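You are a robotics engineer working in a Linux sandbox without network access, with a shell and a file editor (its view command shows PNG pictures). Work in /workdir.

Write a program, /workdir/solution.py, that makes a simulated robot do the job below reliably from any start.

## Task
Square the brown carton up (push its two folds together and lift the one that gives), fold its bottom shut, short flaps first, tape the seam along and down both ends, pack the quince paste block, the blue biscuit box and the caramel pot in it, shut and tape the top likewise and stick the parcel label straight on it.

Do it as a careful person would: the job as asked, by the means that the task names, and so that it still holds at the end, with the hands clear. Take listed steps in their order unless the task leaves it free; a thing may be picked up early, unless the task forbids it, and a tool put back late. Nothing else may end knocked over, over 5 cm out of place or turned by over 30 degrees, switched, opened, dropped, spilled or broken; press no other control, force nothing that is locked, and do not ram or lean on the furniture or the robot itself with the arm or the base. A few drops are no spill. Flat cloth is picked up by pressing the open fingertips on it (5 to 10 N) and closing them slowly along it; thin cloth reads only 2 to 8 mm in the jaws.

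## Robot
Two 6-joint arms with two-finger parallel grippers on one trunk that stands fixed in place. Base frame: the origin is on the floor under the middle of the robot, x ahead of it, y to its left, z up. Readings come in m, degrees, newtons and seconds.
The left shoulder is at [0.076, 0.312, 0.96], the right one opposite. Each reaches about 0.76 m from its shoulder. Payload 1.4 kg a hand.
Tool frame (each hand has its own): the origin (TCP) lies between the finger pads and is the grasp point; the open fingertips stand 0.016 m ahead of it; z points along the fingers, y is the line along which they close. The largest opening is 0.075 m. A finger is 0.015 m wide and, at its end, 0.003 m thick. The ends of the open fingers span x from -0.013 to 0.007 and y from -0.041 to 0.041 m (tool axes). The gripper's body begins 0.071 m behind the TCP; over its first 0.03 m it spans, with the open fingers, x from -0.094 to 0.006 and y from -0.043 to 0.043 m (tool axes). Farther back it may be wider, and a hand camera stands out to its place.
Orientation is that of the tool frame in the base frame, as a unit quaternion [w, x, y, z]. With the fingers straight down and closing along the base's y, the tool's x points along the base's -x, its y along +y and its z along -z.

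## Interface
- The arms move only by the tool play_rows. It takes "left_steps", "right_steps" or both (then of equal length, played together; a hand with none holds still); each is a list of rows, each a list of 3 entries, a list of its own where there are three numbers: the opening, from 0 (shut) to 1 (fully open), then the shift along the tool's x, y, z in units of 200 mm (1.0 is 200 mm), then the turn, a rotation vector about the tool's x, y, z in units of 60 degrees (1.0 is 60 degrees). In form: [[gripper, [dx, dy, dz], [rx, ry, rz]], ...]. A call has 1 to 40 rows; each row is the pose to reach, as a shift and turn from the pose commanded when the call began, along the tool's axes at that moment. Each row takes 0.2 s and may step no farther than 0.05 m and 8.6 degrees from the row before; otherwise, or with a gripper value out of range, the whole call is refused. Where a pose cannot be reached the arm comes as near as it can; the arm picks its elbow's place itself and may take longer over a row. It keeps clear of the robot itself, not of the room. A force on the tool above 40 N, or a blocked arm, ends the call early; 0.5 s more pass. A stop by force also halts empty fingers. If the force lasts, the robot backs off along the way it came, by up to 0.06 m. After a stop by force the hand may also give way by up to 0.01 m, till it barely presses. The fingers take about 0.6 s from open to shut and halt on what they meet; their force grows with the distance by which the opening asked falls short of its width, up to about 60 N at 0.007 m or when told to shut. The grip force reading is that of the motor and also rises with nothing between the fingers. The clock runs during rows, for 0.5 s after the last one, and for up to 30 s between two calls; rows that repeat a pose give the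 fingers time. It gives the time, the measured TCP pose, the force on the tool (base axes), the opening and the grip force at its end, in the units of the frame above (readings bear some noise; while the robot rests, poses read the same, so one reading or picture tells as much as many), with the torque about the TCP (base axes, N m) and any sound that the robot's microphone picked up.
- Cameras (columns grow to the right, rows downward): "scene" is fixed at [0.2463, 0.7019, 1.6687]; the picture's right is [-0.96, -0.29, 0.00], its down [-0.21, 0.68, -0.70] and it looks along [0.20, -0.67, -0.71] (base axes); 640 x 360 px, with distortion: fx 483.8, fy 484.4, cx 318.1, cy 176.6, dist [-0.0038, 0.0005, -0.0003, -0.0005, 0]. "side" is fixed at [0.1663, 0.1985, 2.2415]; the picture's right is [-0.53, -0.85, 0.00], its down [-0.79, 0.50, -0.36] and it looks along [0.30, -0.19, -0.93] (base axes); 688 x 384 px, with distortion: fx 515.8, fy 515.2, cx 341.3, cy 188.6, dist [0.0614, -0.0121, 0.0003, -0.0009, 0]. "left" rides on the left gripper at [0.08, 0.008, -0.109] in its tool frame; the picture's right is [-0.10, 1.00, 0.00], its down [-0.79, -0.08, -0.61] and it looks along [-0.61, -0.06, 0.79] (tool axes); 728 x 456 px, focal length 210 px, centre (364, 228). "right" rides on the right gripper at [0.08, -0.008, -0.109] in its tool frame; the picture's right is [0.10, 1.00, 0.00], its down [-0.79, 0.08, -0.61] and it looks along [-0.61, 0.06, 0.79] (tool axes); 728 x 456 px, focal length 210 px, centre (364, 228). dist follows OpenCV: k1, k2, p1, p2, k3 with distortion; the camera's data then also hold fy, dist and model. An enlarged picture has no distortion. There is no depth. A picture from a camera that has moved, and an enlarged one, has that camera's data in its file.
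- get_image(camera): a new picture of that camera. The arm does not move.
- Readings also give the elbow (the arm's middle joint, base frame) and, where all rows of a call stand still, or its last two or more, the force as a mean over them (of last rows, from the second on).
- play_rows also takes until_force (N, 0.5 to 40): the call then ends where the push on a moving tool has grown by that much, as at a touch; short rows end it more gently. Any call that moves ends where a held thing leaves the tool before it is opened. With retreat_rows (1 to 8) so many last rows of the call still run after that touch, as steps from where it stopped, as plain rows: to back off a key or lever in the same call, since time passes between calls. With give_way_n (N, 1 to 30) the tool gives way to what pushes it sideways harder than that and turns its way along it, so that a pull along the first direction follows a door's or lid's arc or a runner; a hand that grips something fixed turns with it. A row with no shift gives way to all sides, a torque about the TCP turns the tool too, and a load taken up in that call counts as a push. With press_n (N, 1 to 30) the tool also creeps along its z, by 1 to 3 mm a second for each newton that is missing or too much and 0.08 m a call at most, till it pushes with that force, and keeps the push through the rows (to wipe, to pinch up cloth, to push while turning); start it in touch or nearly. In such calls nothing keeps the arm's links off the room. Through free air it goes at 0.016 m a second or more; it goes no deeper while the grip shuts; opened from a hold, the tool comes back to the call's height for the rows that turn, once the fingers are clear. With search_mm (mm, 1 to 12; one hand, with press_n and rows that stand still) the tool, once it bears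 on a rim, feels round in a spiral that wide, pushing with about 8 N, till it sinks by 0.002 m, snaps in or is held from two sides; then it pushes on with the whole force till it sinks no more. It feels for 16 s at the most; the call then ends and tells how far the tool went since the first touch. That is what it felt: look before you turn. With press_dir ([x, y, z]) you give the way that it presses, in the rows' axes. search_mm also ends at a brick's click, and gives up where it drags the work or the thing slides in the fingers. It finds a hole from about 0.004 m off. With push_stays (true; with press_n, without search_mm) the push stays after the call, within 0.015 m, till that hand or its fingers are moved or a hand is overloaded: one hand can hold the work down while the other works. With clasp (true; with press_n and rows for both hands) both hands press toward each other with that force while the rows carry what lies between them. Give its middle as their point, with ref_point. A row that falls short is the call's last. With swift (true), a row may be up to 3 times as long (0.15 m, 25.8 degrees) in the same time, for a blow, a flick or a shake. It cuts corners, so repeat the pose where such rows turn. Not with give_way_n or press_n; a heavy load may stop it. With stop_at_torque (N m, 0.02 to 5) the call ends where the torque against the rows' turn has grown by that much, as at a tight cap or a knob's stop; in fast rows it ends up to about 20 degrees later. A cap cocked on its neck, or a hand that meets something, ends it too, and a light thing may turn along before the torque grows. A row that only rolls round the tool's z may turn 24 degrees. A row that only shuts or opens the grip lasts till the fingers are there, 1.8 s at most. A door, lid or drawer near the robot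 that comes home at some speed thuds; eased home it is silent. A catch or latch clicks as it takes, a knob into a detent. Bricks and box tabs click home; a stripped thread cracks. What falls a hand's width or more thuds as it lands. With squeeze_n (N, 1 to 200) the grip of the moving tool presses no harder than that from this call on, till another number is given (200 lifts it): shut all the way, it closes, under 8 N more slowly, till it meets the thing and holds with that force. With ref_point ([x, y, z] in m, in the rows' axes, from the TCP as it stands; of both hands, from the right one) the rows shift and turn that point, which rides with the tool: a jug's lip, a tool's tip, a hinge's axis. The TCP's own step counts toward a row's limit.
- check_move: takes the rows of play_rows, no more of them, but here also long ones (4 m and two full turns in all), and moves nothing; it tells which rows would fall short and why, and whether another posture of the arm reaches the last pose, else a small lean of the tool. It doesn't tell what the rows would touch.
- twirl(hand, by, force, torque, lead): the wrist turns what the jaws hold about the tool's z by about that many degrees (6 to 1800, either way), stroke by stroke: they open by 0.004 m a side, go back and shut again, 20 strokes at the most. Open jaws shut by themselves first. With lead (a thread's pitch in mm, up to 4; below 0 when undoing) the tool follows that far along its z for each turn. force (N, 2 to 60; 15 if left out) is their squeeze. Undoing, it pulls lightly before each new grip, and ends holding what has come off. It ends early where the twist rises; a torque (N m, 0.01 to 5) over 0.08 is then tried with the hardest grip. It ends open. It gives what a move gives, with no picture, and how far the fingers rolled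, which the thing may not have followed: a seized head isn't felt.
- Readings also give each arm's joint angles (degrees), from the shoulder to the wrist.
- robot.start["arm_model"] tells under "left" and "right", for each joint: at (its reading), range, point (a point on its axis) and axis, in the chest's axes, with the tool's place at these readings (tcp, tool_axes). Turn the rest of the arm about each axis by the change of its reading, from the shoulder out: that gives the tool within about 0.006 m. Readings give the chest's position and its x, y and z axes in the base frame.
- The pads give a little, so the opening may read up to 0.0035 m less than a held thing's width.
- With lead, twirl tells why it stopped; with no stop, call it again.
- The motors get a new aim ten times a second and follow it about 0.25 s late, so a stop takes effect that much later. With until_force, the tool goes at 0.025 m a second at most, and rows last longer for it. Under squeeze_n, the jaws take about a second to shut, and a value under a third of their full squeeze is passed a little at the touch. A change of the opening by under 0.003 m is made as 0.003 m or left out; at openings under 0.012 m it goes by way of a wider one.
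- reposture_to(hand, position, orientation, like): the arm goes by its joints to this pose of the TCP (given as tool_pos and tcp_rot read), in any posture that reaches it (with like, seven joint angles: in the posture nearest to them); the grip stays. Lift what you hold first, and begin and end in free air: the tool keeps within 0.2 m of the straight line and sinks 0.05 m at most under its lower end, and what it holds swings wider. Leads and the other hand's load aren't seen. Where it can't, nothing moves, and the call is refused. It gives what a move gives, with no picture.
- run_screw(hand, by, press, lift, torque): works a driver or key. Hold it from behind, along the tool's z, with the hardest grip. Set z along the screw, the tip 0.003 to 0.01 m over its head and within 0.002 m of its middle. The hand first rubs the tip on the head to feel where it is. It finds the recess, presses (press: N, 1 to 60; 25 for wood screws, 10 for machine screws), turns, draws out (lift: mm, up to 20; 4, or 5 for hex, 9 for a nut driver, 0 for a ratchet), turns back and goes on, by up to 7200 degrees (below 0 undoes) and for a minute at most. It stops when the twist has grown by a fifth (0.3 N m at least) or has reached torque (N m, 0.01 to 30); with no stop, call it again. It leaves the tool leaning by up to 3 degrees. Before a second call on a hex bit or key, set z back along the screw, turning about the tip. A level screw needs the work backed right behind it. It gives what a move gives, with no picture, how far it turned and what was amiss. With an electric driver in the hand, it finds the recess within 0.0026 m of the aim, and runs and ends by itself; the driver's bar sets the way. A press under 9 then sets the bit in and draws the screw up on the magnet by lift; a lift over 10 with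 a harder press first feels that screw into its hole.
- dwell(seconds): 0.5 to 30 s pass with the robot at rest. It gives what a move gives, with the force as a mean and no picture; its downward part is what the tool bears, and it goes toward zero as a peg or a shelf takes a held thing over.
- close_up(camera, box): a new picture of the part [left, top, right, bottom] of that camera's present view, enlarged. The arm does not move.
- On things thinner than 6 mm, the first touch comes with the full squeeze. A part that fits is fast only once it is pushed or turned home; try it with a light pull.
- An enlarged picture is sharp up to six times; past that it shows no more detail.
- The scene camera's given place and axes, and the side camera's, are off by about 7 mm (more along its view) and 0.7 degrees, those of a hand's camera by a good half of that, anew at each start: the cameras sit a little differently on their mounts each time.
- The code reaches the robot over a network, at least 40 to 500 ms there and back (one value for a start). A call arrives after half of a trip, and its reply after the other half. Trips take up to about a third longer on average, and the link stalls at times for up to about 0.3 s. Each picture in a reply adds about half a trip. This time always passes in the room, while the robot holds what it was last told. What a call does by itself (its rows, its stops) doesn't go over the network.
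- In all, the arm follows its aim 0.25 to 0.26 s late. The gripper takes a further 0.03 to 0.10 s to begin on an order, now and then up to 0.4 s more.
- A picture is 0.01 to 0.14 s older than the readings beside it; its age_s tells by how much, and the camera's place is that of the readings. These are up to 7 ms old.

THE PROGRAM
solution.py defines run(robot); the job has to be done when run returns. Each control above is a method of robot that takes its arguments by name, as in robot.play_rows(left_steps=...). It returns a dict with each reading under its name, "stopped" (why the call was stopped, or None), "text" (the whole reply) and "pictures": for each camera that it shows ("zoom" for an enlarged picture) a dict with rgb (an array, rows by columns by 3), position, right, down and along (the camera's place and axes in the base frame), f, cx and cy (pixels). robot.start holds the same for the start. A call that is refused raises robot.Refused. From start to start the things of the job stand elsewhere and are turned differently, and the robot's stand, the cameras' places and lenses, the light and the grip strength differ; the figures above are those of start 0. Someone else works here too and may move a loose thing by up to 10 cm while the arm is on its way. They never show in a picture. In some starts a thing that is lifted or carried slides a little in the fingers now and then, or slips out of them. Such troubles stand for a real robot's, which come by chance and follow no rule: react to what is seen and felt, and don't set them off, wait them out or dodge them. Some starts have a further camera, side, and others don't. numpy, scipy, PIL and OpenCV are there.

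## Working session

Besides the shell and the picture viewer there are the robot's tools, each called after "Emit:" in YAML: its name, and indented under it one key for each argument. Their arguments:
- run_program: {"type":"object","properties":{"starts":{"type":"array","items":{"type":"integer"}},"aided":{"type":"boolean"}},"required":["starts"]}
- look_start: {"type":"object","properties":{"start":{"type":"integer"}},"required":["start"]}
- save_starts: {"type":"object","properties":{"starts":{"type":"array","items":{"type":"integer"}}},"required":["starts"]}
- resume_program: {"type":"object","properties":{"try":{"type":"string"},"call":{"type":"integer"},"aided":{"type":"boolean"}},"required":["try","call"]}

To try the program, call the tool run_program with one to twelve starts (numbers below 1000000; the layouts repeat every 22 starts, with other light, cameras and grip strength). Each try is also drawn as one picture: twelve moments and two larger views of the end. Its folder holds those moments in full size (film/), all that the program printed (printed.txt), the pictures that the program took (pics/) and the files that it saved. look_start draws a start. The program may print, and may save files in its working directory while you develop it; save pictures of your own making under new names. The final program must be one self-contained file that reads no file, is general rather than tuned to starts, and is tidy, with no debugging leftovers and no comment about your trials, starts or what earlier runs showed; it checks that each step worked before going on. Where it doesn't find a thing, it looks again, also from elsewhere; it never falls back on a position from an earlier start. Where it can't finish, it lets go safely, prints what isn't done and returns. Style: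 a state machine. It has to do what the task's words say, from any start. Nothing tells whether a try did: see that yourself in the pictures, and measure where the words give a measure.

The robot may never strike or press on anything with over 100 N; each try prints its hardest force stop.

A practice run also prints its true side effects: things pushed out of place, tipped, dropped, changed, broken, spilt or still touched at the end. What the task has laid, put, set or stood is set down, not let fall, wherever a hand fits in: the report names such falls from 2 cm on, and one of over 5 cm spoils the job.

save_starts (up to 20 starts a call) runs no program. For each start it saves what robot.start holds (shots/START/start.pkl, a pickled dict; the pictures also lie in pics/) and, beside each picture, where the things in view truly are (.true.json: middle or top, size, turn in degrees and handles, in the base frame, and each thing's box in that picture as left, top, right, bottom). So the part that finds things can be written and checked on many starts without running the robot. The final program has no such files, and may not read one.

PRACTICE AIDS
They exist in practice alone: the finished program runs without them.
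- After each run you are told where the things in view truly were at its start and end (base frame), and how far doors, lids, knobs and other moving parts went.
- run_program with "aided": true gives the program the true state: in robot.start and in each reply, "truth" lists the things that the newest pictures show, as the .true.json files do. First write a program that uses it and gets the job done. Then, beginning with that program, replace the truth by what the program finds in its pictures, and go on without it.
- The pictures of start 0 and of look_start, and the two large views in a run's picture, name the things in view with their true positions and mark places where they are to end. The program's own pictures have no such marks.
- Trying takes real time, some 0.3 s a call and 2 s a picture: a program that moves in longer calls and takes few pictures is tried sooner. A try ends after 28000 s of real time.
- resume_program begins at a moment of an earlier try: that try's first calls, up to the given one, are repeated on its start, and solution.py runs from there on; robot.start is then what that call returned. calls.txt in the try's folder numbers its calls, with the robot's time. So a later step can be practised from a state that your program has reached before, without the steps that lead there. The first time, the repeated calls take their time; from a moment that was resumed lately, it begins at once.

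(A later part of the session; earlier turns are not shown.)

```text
truly, parts that move: brown carton back bottom flap turns from 90 (shut) to 0 (open) degrees: 0 at the start, -12.3 to 90.4 on the way, 90 at the end; brown carton front bottom flap turns from 90 (shut) to 0 (open) degrees: 0 at the start, 0 to 90.4 on the way, 90 at the end; brown carton left bottom flap turns from 90 (shut) to 0 (open) degrees: 0 at the start, 0 to 117.3 on the way, 89.7 at the end; brown carton back wall turns from 90 (shut) to 0 (open) degrees: 178 at the start, 45 to 178 on the way, 90.4 at the end; brown carton left wall turns from 90 (shut) to 0 (open) degrees: 2 at the start, 2 to 135 on the way, 89.6 at the end; brown carton back top flap turns from 90 (shut) to 0 (open) degrees: 0 at the start, -14.1 to 90.4 on the way, 90.3 at the end; brown carton front top flap turns from 90 (shut) to 0 (open) degrees: 0 at the start, -18.1 to 90.3 on the way, 90.3 at the end; brown carton left top flap turns from 90 (shut) to 0 (open) degrees: 0 at the start, -80.2 to 117.5 on the way, 90 at the end
survey clear drag square stand first_flaps second_flap tape turn place flare pack pack pack spread first_flaps second_flap tape label !497[the label has moved] label !518[stopped in row 10 (right hand): the held thing left the tool] label !533[the label has moved] label !554[stopped in row 6 (right hand): the held thing left the tool;] label !574[stopped in row 6 (right hand): the held thing left the tool;] label !620[the label is not to be seen]
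['squared', 'bottom taped', 'flared', 'caramel pot', 'biscuit box', 'quince paste block', 'top taped']

start 58: the program ran to its end; ended at 307 s after 307 calls; force stops 0; side effects: none; picture: runs/097_start58/film.png
truly, at the start (base frame, m): brown carton middle [0.475, -0.18, 0.742], turned -90.0 degrees; quince paste block middle [0.586, 0.156, 0.758], turned 172.0 degrees; brown carton inside top [0.43, -0.18, 0.813], turned -90.0 degrees; blue biscuit box middle [0.396, 0.177, 0.761], turned 178.0 degrees; caramel pot middle [0.63, -0.091, 0.764], turned -176.0 degrees; parcel label middle [0.665, 0.01, 0.815], turned -90.0 degrees; brown carton front bottom flap middle [0.389, -0.18, 0.742], turned to 0.0 degrees (shut 90.0, open 0.0); brown carton left bottom flap middle [0.393, -0.145, 0.748], turned to 0.0 degrees (shut 90.0, open 0.0); brown carton back bottom flap middle [0.389, -0.32, 0.751], turned to 0.0 degrees (shut 90.0, open 0.0); brown carton left wall middle [0.475, -0.145, 0.748], turned to 2.0 degrees (shut 90.0, open 0.0); brown carton back wall middle [0.475, -0.32, 0.751], turned to 178.0 degrees (shut 90.0, open 0.0); brown carton left top flap middle [0.557, -0.145, 0.748], turned to 0.0 degrees (shut 90.0, open 0.0); brown carton front top flap middle [0.561, -0.18, 0.742], turned to 0.0 degrees (shut 90.0, open 0.0); brown carton back top flap middle [0.561, -0.32, 0.751], turned to 0.0 degrees (shut 90.0, open 0.0); red tape gun middle [0.514, -0.566, 0.769], turned 10.0 degrees
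truly, at the end (base frame, m): brown carton middle [0.475, -0.18, 0.742], turned -90.0 degrees; quince paste block middle [0.419, 0.331, 0.758], turned 180.0 degrees; brown carton inside top [0.43, -0.18, 0.813], turned -90.0 degrees; blue biscuit box middle [0.55, 0.324, 0.761], turned 179.0 degrees; caramel pot middle [0.63, -0.091, 0.764], turned -176.0 degrees; parcel label middle [0.665, 0.01, 0.815], turned -90.0 degrees; brown carton back bottom flap middle [0.389, -0.32, 0.751], turned to 0.0 degrees (shut 90.0, open 0.0); brown carton back wall middle [0.475, -0.32, 0.751], turned to 178.0 degrees (shut 90.0, open 0.0); brown carton front bottom flap middle [0.389, -0.18, 0.742], turned to 0.0 degrees (shut 90.0, open 0.0); brown carton left bottom flap middle [0.393, -0.145, 0.748], turned to 0.0 degrees (shut 90.0, open 0.0); brown carton back top flap middle [0.561, -0.32, 0.751], turned to 0.0 degrees (shut 90.0, open 0.0); brown carton left wall middle [0.475, -0.145, 0.748], turned to 2.0 degrees (shut 90.0, open 0.0)
truly, parts that move: brown carton front bottom flap turns from 90 (shut) to 0 (open) degrees: 0 at the start, 0 to 0 on the way, 0 at the end; brown carton left bottom flap turns from 90 (shut) to 0 (open) degrees: 0 at the start, 0 to 0 on the way, 0 at the end; brown carton back bottom flap turns from 90 (shut) to 0 (open) degrees: 0 at the start, 0 to 0 on the way, 0 at the end; brown carton left wall turns from 90 (shut) to 0 (open) degrees: 2 at the start, 2 to 2 on the way, 2 at the end; brown carton back wall turns from 90 (shut) to 0 (open) degrees: 178 at the start, 178 to 178 on the way, 178 at the end; brown carton left top flap turns from 90 (shut) to 0 (open) degrees: 0 at the start, 0 to 0 on the way, 0 at the end; brown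 carton front top flap turns from 90 (shut) to 0 (open) degrees: 0 at the start, 0 to 0 on the way, 0 at the end; brown carton back top flap turns from 90 (shut) to 0 (open) degrees: 0 at the start, 0 to 0 on the way, 0 at the end
survey clear !82[the caramel pot has moved] recover clear !121[the caramel pot has moved] recover clear !160[the caramel pot has moved] recover clear !199[the caramel pot has moved] recover clear !238[the caramel pot has moved] recover clear !277[the caramel pot has moved] recover
[]

start 25: the program ran to its end; ended at 999 s after 553 calls; force stops 0; side effects: none; picture: runs/097_start25/film.png
truly, at the start (base frame, m): brown carton middle [0.483, -0.252, 0.742], turned -97.0 degrees; quince paste block middle [0.457, 0.197, 0.758], turned 27.0 degrees; brown carton inside top [0.439, -0.246, 0.813], turned -97.0 degrees; blue biscuit box middle [0.495, -0.01, 0.761], turned 64.0 degrees; caramel pot middle [0.577, 0.13, 0.764], turned 35.0 degrees; parcel label middle [0.755, 0.008, 0.815], turned -111.0 degrees; brown carton left bottom flap middle [0.406, -0.207, 0.748], turned to 0.0 degrees (shut 90.0, open 0.0); brown carton front bottom flap middle [0.397, -0.241, 0.742], turned to 0.0 degrees (shut 90.0, open 0.0); brown carton left wall middle [0.487, -0.217, 0.748], turned to 2.0 degrees (shut 90.0, open 0.0); brown carton back bottom flap middle [0.38, -0.38, 0.751], turned to 0.0 degrees (shut 90.0, open 0.0); brown carton right bottom flap middle [0.38, -0.415, 0.744], turned to -0.0 degrees (shut 90.0, open 0.0); brown carton back wall middle [0.466, -0.391, 0.751], turned to 178.0 degrees (shut 90.0, open 0.0); brown carton left top flap middle [0.569, -0.227, 0.748], turned to 0.0 degrees (shut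 90.0, open 0.0); brown carton front top flap middle [0.569, -0.262, 0.742], turned to 0.0 degrees (shut 90.0, open 0.0); brown carton right wall middle [0.462, -0.426, 0.744], turned to 2.0 degrees (shut 90.0, open 0.0); brown carton back top flap middle [0.552, -0.401, 0.751], turned to 0.0 degrees (shut 90.0, open 0.0)
truly, at the end (base frame, m): brown carton middle [0.508, -0.109, 0.792], turned -9.0 degrees; quince paste block middle [0.526, -0.186, 0.807], turned 170.0 degrees; brown carton inside top [0.496, -0.179, 0.748], turned -9.0 degrees; blue biscuit box middle [0.524, -0.185, 0.768], turned 171.0 degrees; caramel pot middle [0.419, -0.171, 0.771], turned 55.0 degrees; parcel label middle [0.5, -0.151, 0.845], turned -98.0 degrees; brown carton left top flap middle [0.426, -0.168, 0.839], turned to 89.9 degrees (shut 90.0, open 0.0); brown carton back top flap middle [0.49, -0.215, 0.843], turned to 90.2 degrees (shut 90.0, open 0.0); brown carton left wall middle [0.391, -0.162, 0.792], turned to 90.0 degrees (shut 90.0, open 0.0); brown carton back wall middle [0.485, -0.25, 0.792], turned to 90.0 degrees (shut 90.0, open 0.0); brown carton front top flap middle [0.502, -0.144, 0.843], turned to 90.3 degrees (shut 90.0, open 0.0); brown carton right top flap middle [0.567, -0.191, 0.839], turned to 89.9 degrees (shut 90.0, open 0.0); brown carton left bottom flap middle [0.426, -0.168, 0.745], turned to 89.7 degrees (shut 90.0, open 0.0); brown carton back bottom flap middle [0.49, -0.215, 0.742], turned to 90.0 degrees (shut 90.0, open 0.0); brown carton right wall middle [0.602, -0.197, 0.792], turned to 90.0 degrees (shut 90.0, open 0.0); brown carton front bottom flap middle [0.502, -0.144, 0.742], turned to 90.0 degrees (shut 90.0, open 0.0)
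truly, parts that move: brown carton left bottom flap turns from 90 (shut) to 0 (open) degrees: 0 at the start, 0 to 117.7 on the way, 89.7 at the end; brown carton front bottom flap turns from 90 (shut) to 0 (open) degrees: 0 at the start, -0.7 to 90.4 on the way, 90 at the end; brown carton left wall turns from 90 (shut) to 0 (open) degrees: 2 at the start, 2 to 135 on the way, 90 at the end; brown carton back bottom flap turns from 90 (shut) to 0 (open) degrees: 0 at the start, -11.8 to 90.4 on the way, 90 at the end; brown carton right bottom flap turns from 90 (shut) to 0 (open) degrees: -0 at the start, -0 to 117.4 on the way, 89.7 at the end; brown carton back wall turns from 90 (shut) to 0 (open) degrees: 178 at the start, 45 to 178 on the way, 90 at the end; brown carton left top flap turns from 90 (shut) to 0 (open) degrees: 0 at the start, -78.5 to 117.2 on the way, 89.9 at the end; brown carton front top flap turns from 90 (shut) to 0 (open) degrees: 0 at the start, -17.7 to 90.4 on the way, 90.3 at the end
survey clear drag square stand first_flaps second_flap tape turn place flare pack pack pack spread first_flaps second_flap tape label smooth
['squared', 'bottom taped', 'flared', 'caramel pot', 'biscuit box', 'quince paste block', 'top taped', 'labelled']

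start 26: the program ran to its end; ended at 1353 s after 663 calls; force stops 0; side effects: none; picture: runs/097_start26/film.png
truly, at the start (base frame, m): brown carton middle [0.501, -0.182, 0.742], turned -92.0 degrees; quince paste block middle [0.415, 0.153, 0.758], turned 79.0 degrees; brown carton inside top [0.457, -0.181, 0.813], turned -92.0 degrees; blue biscuit box middle [0.528, 0.059, 0.761], turned 1.0 degrees; caramel pot middle [0.717, 0.164, 0.764], turned 160.0 degrees; parcel label middle [0.702, -0.113, 0.815], turned -79.0 degrees; brown carton left bottom flap middle [0.42, -0.145, 0.748], turned to 0.0 degrees (shut 90.0, open 0.0); brown carton front bottom flap middle [0.415, -0.18, 0.742], turned to 0.0 degrees (shut 90.0, open 0.0); brown carton back bottom flap middle [0.411, -0.32, 0.751], turned to 0.0 degrees (shut 90.0, open 0.0); brown carton left wall middle [0.502, -0.147, 0.748], turned to 2.0 degrees (shut 90.0, open 0.0); brown carton back wall middle [0.497, -0.322, 0.751], turned to 178.0 degrees (shut 90.0, open 0.0); brown carton left top flap middle [0.584, -0.149, 0.748], turned to 0.0 degrees (shut 90.0, open 0.0); brown carton front top flap middle [0.587, -0.184, 0.742], turned to 0.0 degrees (shut 90.0, open 0.0); brown carton back top flap middle [0.584, -0.324, 0.751], turned to 0.0 degrees (shut 90.0, open 0.0)
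truly, at the end (base frame, m): brown carton middle [0.463, -0.116, 0.792], turned -12.0 degrees; quince paste block middle [0.454, -0.185, 0.805], turned 167.0 degrees; brown carton inside top [0.448, -0.186, 0.748], turned -12.0 degrees; blue biscuit box middle [0.473, -0.194, 0.767], turned 166.0 degrees; caramel pot middle [0.377, -0.171, 0.771], turned 59.0 degrees; parcel label middle [0.454, -0.167, 0.845], turned -104.0 degrees; brown carton back top flap middle [0.44, -0.221, 0.843], turned to 90.2 degrees (shut 90.0, open 0.0); brown carton left top flap middle [0.378, -0.171, 0.839], turned to 89.9 degrees (shut 90.0, open 0.0); brown carton back wall middle [0.433, -0.256, 0.792], turned to 90.2 degrees (shut 90.0, open 0.0); brown carton front top flap middle [0.455, -0.151, 0.843], turned to 90.3 degrees (shut 90.0, open 0.0); brown carton left wall middle [0.343, -0.163, 0.792], turned to 89.8 degrees (shut 90.0, open 0.0); brown carton right top flap middle [0.517, -0.201, 0.839], turned to 89.9 degrees (shut 90.0, open 0.0); brown carton left bottom flap middle [0.378, -0.171, 0.745], turned to 89.7 degrees (shut 90.0, open 0.0); brown carton back bottom flap middle [0.44, -0.221, 0.742], turned to 90.0 degrees (shut 90.0, open 0.0); brown carton right wall middle [0.552, -0.209, 0.792], turned to 89.8 degrees (shut 90.0, open 0.0); brown carton front bottom flap middle [0.455, -0.151, 0.742], turned to 90.0 degrees (shut 90.0, open 0.0)
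truly, parts that move: brown carton left bottom flap turns from 90 (shut) to 0 (open) degrees: 0 at the start, 0 to 117.2 on the way, 89.7 at the end; brown carton front bottom flap turns from 90 (shut) to 0 (open) degrees: 0 at the start, -1.4 to 90.4 on the way, 90 at the end; brown carton back bottom flap turns from 90 (shut) to 0 (open) degrees: 0 at the start, -12.3 to 90.3 on the way, 90 at the end; brown carton left wall turns from 90 (shut) to 0 (open) degrees: 2 at the start, 2 to 135 on the way, 89.8 at the end; brown carton back wall turns from 90 (shut) to 0 (open) degrees: 178 at the start, 45 to 178 on the way, 90.2 at the end; brown carton left top flap turns from 90 (shut) to 0 (open) degrees: 0 at the start, -74.5 to 118 on the way, 89.9 at the end; brown carton front top flap turns from 90 (shut) to 0 (open) degrees: 0 at the start, -18.3 to 90.3 on the way, 90.3 at the end; brown carton back top flap turns from 90 (shut) to 0 (open) degrees: 0 at the start, -13.3 to 90.4 on the way, 90.2 at the end
survey clear drag square stand first_flaps second_flap tape !242[stopped in row 8 (right hand): the held thing left the tool;] return_gun turn place flare pack !332[stopped in row 10 (left hand): the held thing left the tool;] recover pack pack pack spread first_flaps second_flap tape !535[the left hand can't get there] tape label !640[the right hand can't get there] smooth
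['squared', 'bottom taped', 'flared', 'caramel pot', 'biscuit box', 'quince paste block', 'top taped', 'labelled']

start 29: the program ran to its end; ended at 982 s after 592 calls; force stops 0; side effects: none; picture: runs/097_start29/film.png
truly, at the start (base frame, m): brown carton middle [0.415, -0.142, 0.742], turned -82.0 degrees; quince paste block middle [0.509, 0.036, 0.758], turned -140.0 degrees; brown carton inside top [0.371, -0.148, 0.813], turned -82.0 degrees; blue biscuit box middle [0.568, 0.183, 0.761], turned -59.0 degrees; caramel pot middle [0.398, 0.159, 0.764], turned 95.0 degrees; parcel label middle [0.699, 0.11, 0.815], turned -101.0 degrees; brown carton left bottom flap middle [0.329, -0.118, 0.748], turned to 0.0 degrees (shut 90.0, open 0.0); brown carton front bottom flap middle [0.33, -0.153, 0.742], turned to 0.0 degrees (shut 90.0, open 0.0); brown carton left wall middle [0.411, -0.107, 0.748], turned to 2.0 degrees (shut 90.0, open 0.0); brown carton back bottom flap middle [0.348, -0.292, 0.751], turned to 0.0 degrees (shut 90.0, open 0.0); brown carton left top flap middle [0.492, -0.096, 0.748], turned to 0.0 degrees (shut 90.0, open 0.0); brown carton back wall middle [0.434, -0.28, 0.751], turned to 178.0 degrees (shut 90.0, open 0.0); brown carton front top flap middle [0.501, -0.13, 0.742], turned to 0.0 degrees (shut 90.0, open 0.0); brown carton right bottom flap middle [0.357, -0.326, 0.744], turned to -0.0 degrees (shut 90.0, open 0.0); brown carton right wall middle [0.439, -0.315, 0.744], turned to 2.0 degrees (shut 90.0, open 0.0); brown carton back top flap middle [0.52, -0.269, 0.751], turned to 0.0 degrees (shut 90.0, open 0.0)
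truly, at the end (base frame, m): brown carton middle [0.334, -0.079, 0.861], turned 164.0 degrees; quince paste block middle [0.537, 0.246, 0.758], turned 180.0 degrees; brown carton inside top [0.314, -0.148, 0.906], turned 164.0 degrees; blue biscuit box middle [0.537, 0.335, 0.761], turned -1.0 degrees; caramel pot middle [0.341, 0.335, 0.764], turned -125.0 degrees; parcel label middle [0.699, 0.11, 0.815], turned -101.0 degrees; brown carton back bottom flap middle [0.304, -0.183, 0.912], turned to 90.2 degrees (shut 90.0, open 0.0); brown carton left bottom flap middle [0.382, -0.168, 0.908], turned to 89.9 degrees (shut 90.0, open 0.0); brown carton back wall middle [0.294, -0.217, 0.861], turned to 90.0 degrees (shut 90.0, open 0.0); brown carton right bottom flap middle [0.246, -0.129, 0.908], turned to 89.9 degrees (shut 90.0, open 0.0); brown carton front bottom flap middle [0.324, -0.113, 0.912], turned to 90.2 degrees (shut 90.0, open 0.0); brown carton left wall middle [0.417, -0.178, 0.861], turned to 90.0 degrees (shut 90.0, open 0.0); brown carton right wall middle [0.211, -0.119, 0.861], turned to 90.0 degrees (shut 90.0, open 0.0); brown carton back top flap middle [0.295, -0.216, 0.775], turned to 1.6 degrees (shut 90.0, open 0.0); brown carton left top flap middle [0.416, -0.178, 0.779], turned to 0.8 degrees (shut 90.0, open 0.0); brown carton right top flap middle [0.211, -0.119, 0.779], turned to -0.0 degrees (shut 90.0, open 0.0)
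truly, parts that move: brown carton left bottom flap turns from 90 (shut) to 0 (open) degrees: 0 at the start, 0 to 117.6 on the way, 89.9 at the end; brown carton front bottom flap turns from 90 (shut) to 0 (open) degrees: 0 at the start, -1.5 to 90.3 on the way, 90.2 at the end; brown carton left wall turns from 90 (shut) to 0 (open) degrees: 2 at the start, 2 to 135 on the way, 90 at the end; brown carton back bottom flap turns from 90 (shut) to 0 (open) degrees: 0 at the start, -11.8 to 90.4 on the way, 90.2 at the end; brown carton left top flap turns from 90 (shut) to 0 (open) degrees: 0 at the start, 0 to 6 on the way, 0.8 at the end; brown carton back wall turns from 90 (shut) to 0 (open) degrees: 178 at the start, 45 to 178 on the way, 90 at the end; brown carton front top flap turns from 90 (shut) to 0 (open) degrees: 0 at the start, 0 to 4.7 on the way, 1 at the end; brown carton right bottom flap turns from 90 (shut) to 0 (open) degrees: -0 at the start, -0 to 116.9 on the way, 89.9 at the end
survey clear drag square stand place first_flaps second_flap tape !251[the tape doesn't stick] tape !295[the tape doesn't stick] tape !341[the tape doesn't stick] tape tape tape
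['squared']

start 32: the program ran to its end; ended at 1106 s after 686 calls; force stops 2, the hardest at 55 N; side effects: none; picture: runs/097_start32/film.png
truly, at the start (base frame, m): brown carton middle [0.455, -0.154, 0.742], turned -81.0 degrees; quince paste block middle [0.459, 0.045, 0.758], turned -88.0 degrees; brown carton inside top [0.411, -0.161, 0.813], turned -81.0 degrees; blue biscuit box middle [0.495, 0.232, 0.761], turned -64.0 degrees; caramel pot middle [0.326, 0.126, 0.764], turned -66.0 degrees; parcel label middle [0.642, 0.044, 0.815], turned -95.0 degrees; brown carton left bottom flap middle [0.368, -0.133, 0.748], turned to 0.0 degrees (shut 90.0, open 0.0); brown carton front bottom flap middle [0.37, -0.168, 0.742], turned to 0.0 degrees (shut 90.0, open 0.0); brown carton left wall middle [0.45, -0.119, 0.748], turned to 2.0 degrees (shut 90.0, open 0.0); brown carton back bottom flap middle [0.393, -0.306, 0.751], turned to 0.0 degrees (shut 90.0, open 0.0); brown carton left top flap middle [0.531, -0.106, 0.748], turned to 0.0 degrees (shut 90.0, open 0.0); brown carton back wall middle [0.478, -0.292, 0.751], turned to 178.0 degrees (shut 90.0, open 0.0); brown carton front top flap middle [0.541, -0.14, 0.742], turned to 0.0 degrees (shut 90.0, open 0.0); brown carton back top flap middle [0.563, -0.278, 0.751], turned to 0.0 degrees (shut 90.0, open 0.0); label feeder middle [0.668, 0.042, 0.777], turned -95.0 degrees
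truly, at the end (base frame, m): brown carton middle [0.488, -0.103, 0.792], turned -12.0 degrees; parcel label middle [0.48, -0.154, 0.846], turned -102.0 degrees; brown carton back top flap middle [0.467, -0.209, 0.843], turned to 90.2 degrees (shut 90.0, open 0.0); brown carton left top flap middle [0.404, -0.159, 0.839], turned to 89.9 degrees (shut 90.0, open 0.0); brown carton back wall middle [0.46, -0.244, 0.792], turned to 90.4 degrees (shut 90.0, open 0.0); brown carton left wall middle [0.369, -0.152, 0.792], turned to 89.6 degrees (shut 90.0, open 0.0); brown carton front top flap middle [0.481, -0.138, 0.843], turned to 90.3 degrees (shut 90.0, open 0.0); brown carton right top flap middle [0.544, -0.188, 0.839], turned to 89.9 degrees (shut 90.0, open 0.0); brown carton right wall middle [0.579, -0.195, 0.792], turned to 89.6 degrees (shut 90.0, open 0.0); red tape gun middle [0.508, -0.52, 0.769], turned -3.0 degrees
truly, parts that move: brown carton left bottom flap turns from 90 (shut) to 0 (open) degrees: 0 at the start, 0 to 117.8 on the way, 89.7 at the end; brown carton front bottom flap turns from 90 (shut) to 0 (open) degrees: 0 at the start, -10.1 to 90.4 on the way, 90 at the end; brown carton left wall turns from 90 (shut) to 0 (open) degrees: 2 at the start, 2 to 135 on the way, 89.6 at the end; brown carton back bottom flap turns from 90 (shut) to 0 (open) degrees: 0 at the start, -21.6 to 90.4 on the way, 90 at the end; brown carton left top flap turns from 90 (shut) to 0 (open) degrees: 0 at the start, -69.8 to 117.4 on the way, 89.9 at the end; brown carton back wall turns from 90 (shut) to 0 (open) degrees: 178 at the start, 45 to 178 on the way, 90.4 at the end; brown carton front top flap turns from 90 (shut) to 0 (open) degrees: 0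 at the start, -16.5 to 90.3 on the way, 90.3 at the end; brown carton back top flap turns from 90 (shut) to 0 (open) degrees: 0 at the start, -13.1 to 90.4 on the way, 90.2 at the end
survey clear drag square !105[stopped in row 7 (left hand): the force on the tool passed i] square stand first_flaps place spread !204[stopped in row 1 (right hand): the force on the tool passed ] spread first_flaps second_flap tape turn place flare pack pack pack spread first_flaps second_flap tape !549[the left hand can't get there] tape label !664[the right hand can't get there] smooth
['squared', 'bottom taped', 'flared', 'caramel pot', 'biscuit box', 'quince paste block', 'top taped', 'labelled']

start 35: the program ran to its end; ended at 1078 s after 689 calls; force stops 0; side effects: none; picture: runs/097_start35/film.png
truly, at the start (base frame, m): brown carton middle [0.475, -0.08, 0.742], turned -90.0 degrees; quince paste block middle [0.361, 0.182, 0.758], turned -178.0 degrees; brown carton inside top [0.43, -0.08, 0.813], turned -90.0 degrees; blue biscuit box middle [0.61, 0.275, 0.761], turned -114.0 degrees; caramel pot middle [0.45, 0.358, 0.764], turned 125.0 degrees; parcel label middle [0.665, 0.11, 0.815], turned -90.0 degrees; brown carton left bottom flap middle [0.393, -0.045, 0.748], turned to 0.0 degrees (shut 90.0, open 0.0); brown carton front bottom flap middle [0.389, -0.08, 0.742], turned to 0.0 degrees (shut 90.0, open 0.0); brown carton back bottom flap middle [0.389, -0.22, 0.751], turned to 0.0 degrees (shut 90.0, open 0.0); brown carton left wall middle [0.475, -0.045, 0.748], turned to 2.0 degrees (shut 90.0, open 0.0); brown carton back wall middle [0.475, -0.22, 0.751], turned to 178.0 degrees (shut 90.0, open 0.0); brown carton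 left top flap middle [0.557, -0.045, 0.748], turned to 0.0 degrees (shut 90.0, open 0.0); brown carton front top flap middle [0.561, -0.08, 0.742], turned to 0.0 degrees (shut 90.0, open 0.0); brown carton back top flap middle [0.561, -0.22, 0.751], turned to 0.0 degrees (shut 90.0, open 0.0)
truly, at the end (base frame, m): brown carton middle [0.479, -0.115, 0.792], turned -9.0 degrees; quince paste block middle [0.502, -0.192, 0.807], turned -8.0 degrees; parcel label middle [0.665, 0.11, 0.815], turned -90.0 degrees; brown carton back top flap middle [0.461, -0.229, 0.865], turned to 51.8 degrees (shut 90.0, open 0.0); brown carton left top flap middle [0.397, -0.175, 0.841], turned to 87.0 degrees (shut 90.0, open 0.0); brown carton front top flap middle [0.474, -0.143, 0.865], turned to 52.2 degrees (shut 90.0, open 0.0); brown carton back wall middle [0.457, -0.257, 0.792], turned to 90.2 degrees (shut 90.0, open 0.0); brown carton left wall middle [0.362, -0.17, 0.792], turned to 89.8 degrees (shut 90.0, open 0.0); brown carton right top flap middle [0.538, -0.197, 0.841], turned to 87.0 degrees (shut 90.0, open 0.0); brown carton left bottom flap middle [0.397, -0.175, 0.745], turned to 89.7 degrees (shut 90.0, open 0.0); brown carton back bottom flap middle [0.462, -0.222, 0.742], turned to 90.0 degrees (shut 90.0, open 0.0); brown carton right wall middle [0.573, -0.202, 0.792], turned to 89.8 degrees (shut 90.0, open 0.0)
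truly, parts that move: brown carton left bottom flap turns from 90 (shut) to 0 (open) degrees: 0 at the start, 0 to 117.7 on the way, 89.7 at the end; brown carton front bottom flap turns from 90 (shut) to 0 (open) degrees: 0 at the start, -1.3 to 90.4 on the way, 90 at the end; brown carton back bottom flap turns from 90 (shut) to 0 (open) degrees: 0 at the start, -12.6 to 90.4 on the way, 90 at the end; brown carton left wall turns from 90 (shut) to 0 (open) degrees: 2 at the start, 2 to 135 on the way, 89.8 at the end; brown carton back wall turns from 90 (shut) to 0 (open) degrees: 178 at the start, 45 to 178 on the way, 90.2 at the end; brown carton left top flap turns from 90 (shut) to 0 (open) degrees: 0 at the start, -75.9 to 117.6 on the way, 87 at the end; brown carton front top flap turns from 90 (shut) to 0 (open) degrees: 0 at the start, -18.5 to 90.4 on the way, 52.2 at the end; brown carton back top flap turns from 90 (shut) to 0 (open) degrees: 0 at the start, -15.1 to 90.4 on the way, 51.8 at the end
survey clear drag square stand first_flaps second_flap tape turn place flare pack pack pack spread first_flaps second_flap tape !457[the left hand can't get there] tape !526[the left hand can't get there] tape !565[stopped in row 16 (right hand): the held thing left the tool] tape !615[stopped in row 16 (right hand): the arm was blocked (forearm] tape !646[stopped in row 16 (right hand): the arm was blocked (forearm] tape !677[stopped in row 16 (right hand): the arm was blocked (forearm]
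['squared', 'bottom taped', 'flared', 'caramel pot', 'biscuit box', 'quince paste block']

start 40: the program ran to its end; ended at 1166 s after 555 calls; force stops 0; side effects: none; picture: runs/097_start40/film.png
truly, at the start (base frame, m): brown carton middle [0.5, -0.276, 0.742], turned -76.0 degrees; quince paste block middle [0.38, -0.03, 0.758], turned 18.0 degrees; brown carton inside top [0.457, -0.287, 0.813], turned -76.0 degrees; blue biscuit box middle [0.501, -0.059, 0.761], turned -91.0 degrees; caramel pot middle [0.558, 0.065, 0.764], turned -84.0 degrees; parcel label middle [0.665, -0.085, 0.815], turned -72.0 degrees; brown carton left bottom flap middle [0.411, -0.263, 0.748], turned to 0.0 degrees (shut 90.0, open 0.0); brown carton front bottom flap middle [0.416, -0.298, 0.742], turned to 0.0 degrees (shut 90.0, open 0.0); brown carton left wall middle [0.491, -0.242, 0.748], turned to 2.0 degrees (shut 90.0, open 0.0); brown carton back bottom flap middle [0.451, -0.433, 0.751], turned to 0.0 degrees (shut 90.0, open 0.0); brown carton back wall middle [0.534, -0.412, 0.751], turned to 178.0 degrees (shut 90.0, open 0.0); brown carton left top flap middle [0.571, -0.222, 0.748], turned to 0.0 degrees (shut 90.0, open 0.0); brown carton front top flap middle [0.583, -0.255, 0.742], turned to 0.0 degrees (shut 90.0, open 0.0); brown carton back top flap middle [0.618, -0.39, 0.751], turned to 0.0 degrees (shut 90.0, open 0.0); red tape gun middle [0.546, -0.6, 0.769], turned 4.0 degrees; label feeder middle [0.69, -0.077, 0.777], turned -72.0 degrees
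truly, at the end (base frame, m): brown carton middle [0.517, -0.138, 0.792], turned -13.0 degrees; quince paste block middle [0.518, -0.213, 0.806], turned 167.0 degrees; brown carton inside top [0.501, -0.208, 0.748], turned -13.0 degrees; blue biscuit box middle [0.523, -0.214, 0.767], turned 167.0 degrees; caramel pot middle [0.433, -0.198, 0.771], turned 173.0 degrees; parcel label middle [0.506, -0.195, 0.845], turned -113.0 degrees; brown carton left top flap middle [0.432, -0.191, 0.839], turned to 89.9 degrees (shut 90.0, open 0.0); brown carton back top flap middle [0.494, -0.243, 0.843], turned to 90.2 degrees (shut 90.0, open 0.0); brown carton left wall middle [0.397, -0.183, 0.792], turned to 89.4 degrees (shut 90.0, open 0.0); brown carton back wall middle [0.486, -0.278, 0.792], turned to 90.6 degrees (shut 90.0, open 0.0); brown carton front top flap middle [0.509, -0.172, 0.843], turned to 90.2 degrees (shut 90.0, open 0.0); brown carton right top flap middle [0.571, -0.224, 0.839], turned to 89.9 degrees (shut 90.0, open 0.0); brown carton left bottom flap middle [0.432, -0.191, 0.745], turned to 89.7 degrees (shut 90.0, open 0.0); brown carton back bottom flap middle [0.494, -0.243, 0.742], turned to 90.0 degrees (shut 90.0, open 0.0); brown carton right wall middle [0.605, -0.232, 0.792], turned to 89.4 degrees (shut 90.0, open 0.0); brown carton front bottom flap middle [0.509, -0.172, 0.742], turned to 90.0 degrees (shut 90.0, open 0.0)
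truly, parts that move: brown carton left bottom flap turns from 90 (shut) to 0 (open) degrees: 0 at the start, 0 to 117.1 on the way, 89.7 at the end; brown carton front bottom flap turns from 90 (shut) to 0 (open) degrees: 0 at the start, -1.9 to 90.4 on the way, 90 at the end; brown carton left wall turns from 90 (shut) to 0 (open) degrees: 2 at the start, 2 to 135 on the way, 89.4 at the end; brown carton back bottom flap turns from 90 (shut) to 0 (open) degrees: 0 at the start, -11.9 to 90.4 on the way, 90 at the end; brown carton back wall turns from 90 (shut) to 0 (open) degrees: 178 at the start, 45 to 178 on the way, 90.6 at the end; brown carton left top flap turns from 90 (shut) to 0 (open) degrees: 0 at the start, -79 to 118.1 on the way, 89.9 at the end; brown carton front top flap turns from 90 (shut) to 0 (open) degrees: 0 at the start, -17.3 to 90.3 on the way, 90.2 at the end; brown carton back top flap turns from 90 (shut) to 0 (open) degrees: 0 at the start, -14.7 to 90.4 on the way, 90.2 at the end
survey clear drag drag square stand first_flaps second_flap tape turn place flare pack pack pack spread first_flaps second_flap tape label !531[the right hand can't get there] smooth
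['squared', 'bottom taped', 'flared', 'caramel pot', 'biscuit box', 'quince paste block', 'top taped', 'labelled']

start 42: the program ran to its end; ended at 1050 s after 579 calls; force stops 0; side effects: none; picture: runs/097_start42/film.png
truly, at the start (base frame, m): quince paste block middle [0.351, 0.084, 0.758], turned -114.0 degrees; brown carton inside top [0.448, -0.139, 0.813], turned -85.0 degrees; blue biscuit box middle [0.494, 0.097, 0.761], turned 32.0 degrees; caramel pot middle [0.385, 0.242, 0.764], turned -4.0 degrees; parcel label middle [0.63, 0.049, 0.815], turned -114.0 degrees; brown carton left bottom flap middle [0.407, -0.108, 0.748], turned to 0.0 degrees (shut 90.0, open 0.0); brown carton front bottom flap middle [0.407, -0.143, 0.742], turned to 0.0 degrees (shut 90.0, open 0.0); brown carton left wall middle [0.489, -0.1, 0.748], turned to 2.0 degrees (shut 90.0, open 0.0); brown carton back bottom flap middle [0.42, -0.282, 0.751], turned to 0.0 degrees (shut 90.0, open 0.0); brown carton right bottom flap middle [0.427, -0.317, 0.744], turned to -0.0 degrees (shut 90.0, open 0.0); brown carton back wall middle [0.506, -0.274, 0.751], turned to 178.0 degrees (shut 90.0, open 0.0); brown carton left top flap middle [0.571, -0.092, 0.748], turned to 0.0 degrees (shut 90.0, open 0.0); brown carton front top flap middle [0.579, -0.127, 0.742], turned to 0.0 degrees (shut 90.0, open 0.0); brown carton right wall middle [0.509, -0.309, 0.744], turned to 2.0 degrees (shut 90.0, open 0.0); brown carton back top flap middle [0.592, -0.266, 0.751], turned to 0.0 degrees (shut 90.0, open 0.0); label feeder middle [0.654, 0.038, 0.777], turned -114.0 degrees
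truly, at the end (base frame, m): brown carton middle [0.501, -0.108, 0.792], turned -9.0 degrees; quince paste block middle [0.509, -0.182, 0.806], turned 171.0 degrees; brown carton inside top [0.489, -0.179, 0.748], turned -9.0 degrees; blue biscuit box middle [0.518, -0.181, 0.768], turned 171.0 degrees; caramel pot middle [0.423, -0.172, 0.771], turned -103.0 degrees; parcel label middle [0.492, -0.152, 0.845], turned -99.0 degrees; brown carton left top flap middle [0.419, -0.167, 0.839], turned to 89.9 degrees (shut 90.0, open 0.0); brown carton back top flap middle [0.484, -0.215, 0.843], turned to 90.2 degrees (shut 90.0, open 0.0); brown carton back wall middle [0.478, -0.25, 0.792], turned to 90.6 degrees (shut 90.0, open 0.0); brown carton left wall middle [0.384, -0.162, 0.792], turned to 89.4 degrees (shut 90.0, open 0.0); brown carton front top flap middle [0.495, -0.144, 0.843], turned to 90.3 degrees (shut 90.0, open 0.0); brown carton right top flap middle [0.56, -0.191, 0.839], turned to 89.9 degrees (shut 90.0, open 0.0); brown carton left bottom flap middle [0.419, -0.167, 0.745], turned to 89.7 degrees (shut 90.0, open 0.0); red tape gun middle [0.456, -0.52, 0.769], turned 3.0 degrees; brown carton back bottom flap middle [0.484, -0.215, 0.742], turned to 90.0 degrees (shut 90.0, open 0.0); brown carton right wall middle [0.595, -0.197, 0.792], turned to 89.4 degrees (shut 90.0, open 0.0)
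truly, parts that move: brown carton left bottom flap turns from 90 (shut) to 0 (open) degrees: 0 at the start, 0 to 117.8 on the way, 89.7 at the end; brown carton front bottom flap turns from 90 (shut) to 0 (open) degrees: 0 at the start, -0.9 to 90.4 on the way, 90 at the end; brown carton left wall turns from 90 (shut) to 0 (open) degrees: 2 at the start, 2 to 135 on the way, 89.4 at the end; brown carton back bottom flap turns from 90 (shut) to 0 (open) degrees: 0 at the start, -13 to 90.4 on the way, 90 at the end; brown carton right bottom flap turns from 90 (shut) to 0 (open) degrees: -0 at the start, -0 to 117.4 on the way, 89.7 at the end; brown carton back wall turns from 90 (shut) to 0 (open) degrees: 178 at the start, 45 to 178 on the way, 90.6 at the end; brown carton left top flap turns from 90 (shut) to 0 (open) degrees: 0 at the start, -71.5 to 117.6 on the way, 89.9 at the end; brown carton front top flap turns from 90 (shut) to 0 (open) degrees: 0 at the start, -17.7 to 90.4 on the way, 90.3 at the end
survey clear drag square stand first_flaps second_flap tape turn place flare pack pack !301[the biscuit box can't be taken where it is] recover bring pack pack !376[stopped in row 8 (left hand): the held thing left the tool; ] recover pack spread first_flaps second_flap tape label smooth
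['squared', 'bottom taped', 'flared', 'caramel pot', 'biscuit box', 'quince paste block', 'top taped', 'labelled']

start 46: the program ran to its end; ended at 1044 s after 572 calls; force stops 1, the hardest at 83 N; side effects: none; picture: runs/097_start46/film.png
truly, at the start (base frame, m): brown carton middle [0.492, -0.266, 0.742], turned -84.0 degrees; quince paste block middle [0.4, -0.07, 0.758], turned 143.0 degrees; brown carton inside top [0.448, -0.271, 0.813], turned -84.0 degrees; blue biscuit box middle [0.526, 0.034, 0.761], turned -80.0 degrees; caramel pot middle [0.39, 0.123, 0.764], turned -27.0 degrees; parcel label middle [0.659, -0.113, 0.815], turned -70.0 degrees; brown carton left bottom flap middle [0.407, -0.24, 0.748], turned to 0.0 degrees (shut 90.0, open 0.0); brown carton front bottom flap middle [0.407, -0.275, 0.742], turned to 0.0 degrees (shut 90.0, open 0.0); brown carton left wall middle [0.488, -0.231, 0.748], turned to 2.0 degrees (shut 90.0, open 0.0); brown carton back bottom flap middle [0.422, -0.415, 0.751], turned to 0.0 degrees (shut 90.0, open 0.0); brown carton right bottom flap middle [0.43, -0.449, 0.744], turned to -0.0 degrees (shut 90.0, open 0.0); brown carton back wall middle [0.508, -0.405, 0.751], turned to 178.0 degrees (shut 90.0, open 0.0); brown carton left top flap middle [0.57, -0.222, 0.748], turned to 0.0 degrees (shut 90.0, open 0.0); brown carton front top flap middle [0.578, -0.256, 0.742], turned to 0.0 degrees (shut 90.0, open 0.0); brown carton right wall middle [0.512, -0.44, 0.744], turned to 2.0 degrees (shut 90.0, open 0.0); brown carton back top flap middle [0.594, -0.395, 0.751], turned to 0.0 degrees (shut 90.0, open 0.0)
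truly, at the end (base frame, m): brown carton middle [0.535, -0.158, 0.792], turned -17.0 degrees; quince paste block middle [0.528, -0.231, 0.806], turned -15.0 degrees; brown carton inside top [0.514, -0.227, 0.748], turned -17.0 degrees; blue biscuit box middle [0.538, -0.237, 0.767], turned 164.0 degrees; caramel pot middle [0.445, -0.21, 0.771], turned -73.0 degrees; parcel label middle [0.524, -0.21, 0.845], turned -105.0 degrees; brown carton left top flap middle [0.446, -0.207, 0.839], turned to 89.8 degrees (shut 90.0, open 0.0); brown carton back top flap middle [0.504, -0.262, 0.843], turned to 90.2 degrees (shut 90.0, open 0.0); brown carton left wall middle [0.412, -0.197, 0.792], turned to 89.5 degrees (shut 90.0, open 0.0); brown carton back wall middle [0.494, -0.296, 0.792], turned to 90.5 degrees (shut 90.0, open 0.0); brown carton front top flap middle [0.524, -0.192, 0.843], turned to 90.2 degrees (shut 90.0, open 0.0); brown carton right top flap middle [0.582, -0.248, 0.839], turned to 89.8 degrees (shut 90.0, open 0.0); brown carton left bottom flap middle [0.446, -0.207, 0.745], turned to 89.7 degrees (shut 90.0, open 0.0); brown carton back bottom flap middle [0.504, -0.262, 0.742], turned to 90.0 degrees (shut 90.0, open 0.0); brown carton front bottom flap middle [0.524, -0.192, 0.742], turned to 90.0 degrees (shut 90.0, open 0.0); brown carton right wall middle [0.617, -0.258, 0.792], turned to 89.5 degrees (shut 90.0, open 0.0)
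truly, parts that move: brown carton left bottom flap turns from 90 (shut) to 0 (open) degrees: 0 at the start, 0 to 117.6 on the way, 89.7 at the end; brown carton front bottom flap turns from 90 (shut) to 0 (open) degrees: 0 at the start, 0 to 90.4 on the way, 90 at the end; brown carton left wall turns from 90 (shut) to 0 (open) degrees: 2 at the start, 2 to 135 on the way, 89.5 at the end; brown carton back bottom flap turns from 90 (shut) to 0 (open) degrees: 0 at the start, -12.4 to 90.4 on the way, 90 at the end; brown carton right bottom flap turns from 90 (shut) to 0 (open) degrees: -0 at the start, -0 to 117.1 on the way, 89.7 at the end; brown carton back wall turns from 90 (shut) to 0 (open) degrees: 178 at the start, 45 to 178 on the way, 90.5 at the end; brown carton left top flap turns from 90 (shut) to 0 (open) degrees: 0 at the start, -74.4 to 117.3 on the way, 89.8 at the end; brown carton front top flap turns from 90 (shut) to 0 (open) degrees: 0 at the start, -18.2 to 90.4 on the way, 90.2 at the end
survey clear drag drag square stand first_flaps second_flap tape turn place flare pack pack pack spread first_flaps second_flap tape label !538[the left hand can't get there] !547[the left hand can't get there] smooth
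['squared', 'bottom taped', 'flared', 'caramel pot', 'biscuit box', 'quince paste block', 'top taped', 'labelled']
```

```bash
cd /workdir/runs; for s in 53 29; do echo "== $s"; awk '/MARK second_flap/{c++} c>=1' 097_start$s/log.txt | cut -c1-520 | grep -v "^ T:" | head -$([ $s = 53 ] && echo 20 || echo 36); done
```

```text
== 53
MARK second_flap164 t279
   spot (0.45,-0.29,-26.00) -4.6
   confirm (-1,-1,0) 0.77
slid (-0,1,0)
   box (444,-282,-28,90,49,87,50,87) e (4,-4,0,-1,-1,-0,1,-1)  a0.83
   (wide search 1)
MARK tape188 t329
 slid (-0.1,0.9,4.4) 3 -4.0 a10 [[86. 10.]] R(122,-144,29)T(122,-165,29,49,-0,0)
   confirm (-2,4,0) 0.91
   hold (-54,4,2)
 slid (-0.3,0.8,-0.5) 1 0.4 a10 [[75. 12.]] box (-1,-1,2) [[79. 31.]] R(141,1,-38)T(142,-18,-33,79,-1,2)
 130,-44(129,2,-46)0 120,-44(121,2,-43)0 120,-44(119,1,-44)0 120,-44(100,-1,-44)1 120,-44(79,-3,-45)1 120,-30(78,1,-34)2 120,-30(79,1,-33)2 120,-14(78,5,-11)2 120,-14(78,5,-14)2 120,-14(78,3,-13)2 120,-44(79,0,-43)4 120,-30(78,1,-33)4 120,-14(78,5,-15)4 120,-14(78,4,-12)4 120,-12(108,-11,-7)4 124,22(125,-8,27)4 124,22(124,-2,17)4 102,22(103,-2,23)4 100,14(71,-50,-46)4   [244 play_rows] heard: snap
 80,14(75,-18,-52)4 60,14(76,-18,-49)4 45,14(74,-22,-43)4 slid (0.7,-0.1,-0.1) 2 0.1 a10 [[78. 11.]] box (8,-10,-2) [[ 4. 58.]] R(32,-12,-48)T(146,-51,-42,82,35,14)
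 20,14(13,-28,-42)4 -10,14(-30,-38,-49)4 -40,14(-36,-43,-48)4 -70,14(-121,-41,-81)4 -88,14(-117,-41,-87)4 -100,20(-102,16,13)4 slid (-0.8,0.4,-0.2) 5 0.2 a10 [[74. 12.]] box (0,0,0) [[ 0. 30.]] R(-102,16,14)T(141,-13,5,42,68,2)
 -129,18(-130,10,20)4 -126,-32(-119,-2,-26)4 -126,-32(-119,-3,-26)4 -120,-32(-122,1,-35)4 -120,-32(-108,-2,-24)4 -120,-32(-92,-6,-12)4 -120,-32(-78,-5,-14)4 -120,-32(-65,-9,-9)4
   at trouble L p(476,-176,902) e(84,-40,138) 28.4d F(7,-0,25) o0.0 | R p(254,-194,1034) e(-3,-1,-39) 10.1d F(0,0,-3) o21.7
tape: the tape doesn't stick

   at trouble L p(533,149,1052) e(-1,-0,-1) 0.5d F(-4,1,-3) o15.0 | R p(533,-149,1053) e(-2,1,1) 0.5d F(-6,-1,-3) o54.8
inspect: the carton is not to be seen
== 29
MARK second_flap196 t331
   spot (0.43,-0.18,-10.00) 10.0
   confirm (-3,2,1) 0.80
slid (2,1,4)
   box (440,-188,-10,91,51,87,51,87) e (5,1,0,-0,2,-1,1,-1)  a0.93
MARK tape222 t405
 slid (-5.9,2.3,-5.5) 5 4.9 a2 [[71.  9.]] R(123,-159,41)T(128,-155,39,49,-0,0)
   confirm (-1,0,0) 0.86
   hold (-59,-2,5)
 slid (-1.6,0.7,4.3) 2 -3.9 a0 [[66. 13.]] box (-11,-5,14) [[97. 22.]] R(151,9,-90)T(149,7,-89,85,0,-2)
 130,-44(136,5,-42)0 130,-44(128,1,-45)0 120,-44(119,4,-47)0 120,-44(119,1,-42)0 120,-44(118,5,-45)0 120,-44(117,6,-47)0
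   at trouble L p(382,-175,932) e(25,-78,127) 24.5d F(-8,3,23) o30.6 | R p(555,-211,1076) e(13,-5,-29) 7.2d F(6,-2,-4) o22.0
tape: the tape doesn't stick
   taped (0.0,0.0,0.0,0.0,0.0,0.0,0.0,0.0,0.0,0.0,0.0,0.0)
   box (441,-188,-11,90,52,87,52,87) e (5,-0,0,-0,1,-1,0,-1)  a0.92
MARK tape268 t474
 slid (-5.1,2.4,-3.6) 3 3.2 a1 [[72. 10.]] R(123,-159,41)T(127,-156,39,49,0,-0)
   confirm (-1,-0,-0) 0.86
   hold (-59,-2,6)
 slid (-2.7,0.7,3.1) 2 -2.8 a0 [[69. 13.]] box (-11,-5,14) [[96. 34.]] R(148,5,-90)T(148,4,-90,85,-0,-2)
 130,-44(140,4,-37)0 130,-44(124,1,-50)0 130,-44(131,-0,-37)0 120,-44(118,3,-46)0 120,-44(117,3,-49)0 120,-44(117,4,-48)0 120,-44(117,5,-43)0
   at trouble L p(383,-176,933) e(25,-78,129) 24.8d F(-7,0,24) o29.9 | R p(555,-212,1080) e(12,-6,-26) 7.9d F(3,-0,-4) o22.0
tape: the tape doesn't stick
   taped (0.0,0.0,0.0,0.0,0.0,0.0,0.0,0.0,0.0,0.0,0.0,0.0)
   box (440,-187,-12,90,52,87,52,87) e (5,-0,0,-0,1,-1,1,-1)  a0.90
MARK tape312 t541
 slid (-5.9,2.6,-4.2) 4 3.8 a1 [[68.  9.]] R(120,-157,40)T(127,-155,40,49,1,-0)
   confirm (-1,0,-0) 0.87
   hold (-60,-1,6)
 slid (-0.9,0.6,3.4) 2 -3.0 a0 [[72. 12.]] box (-11,-5,14) [[98. 35.]] R(152,8,-90)T(151,6,-89,84,0,-2)
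 130,-44(132,4,-45)0 130,-44(130,2,-43)0 120,-44(117,2,-44)0 120,-44(117,4,-44)0 120,-44(117,3,-43)0 120,-44(117,6,-47)0
   at trouble L p(382,-172,933) e(27,-76,128) 24.6d F(-7,2,23) o31.3 | R p(554,-214,1074) e(13,-7,-27) 8.2d F(-3,2,-7) o22.0
tape: the tape doesn't stick
   taped (0.0,0.0,0.0,0.0,0.0,0.0,0.0,0.0,0.0,0.0,0.0,0.0)
   box (436,-182,-11,90,52,87,52,87) e (4,-0,0,0,1,-1,-1,-1)  a0.93
MARK tape358 t609
```

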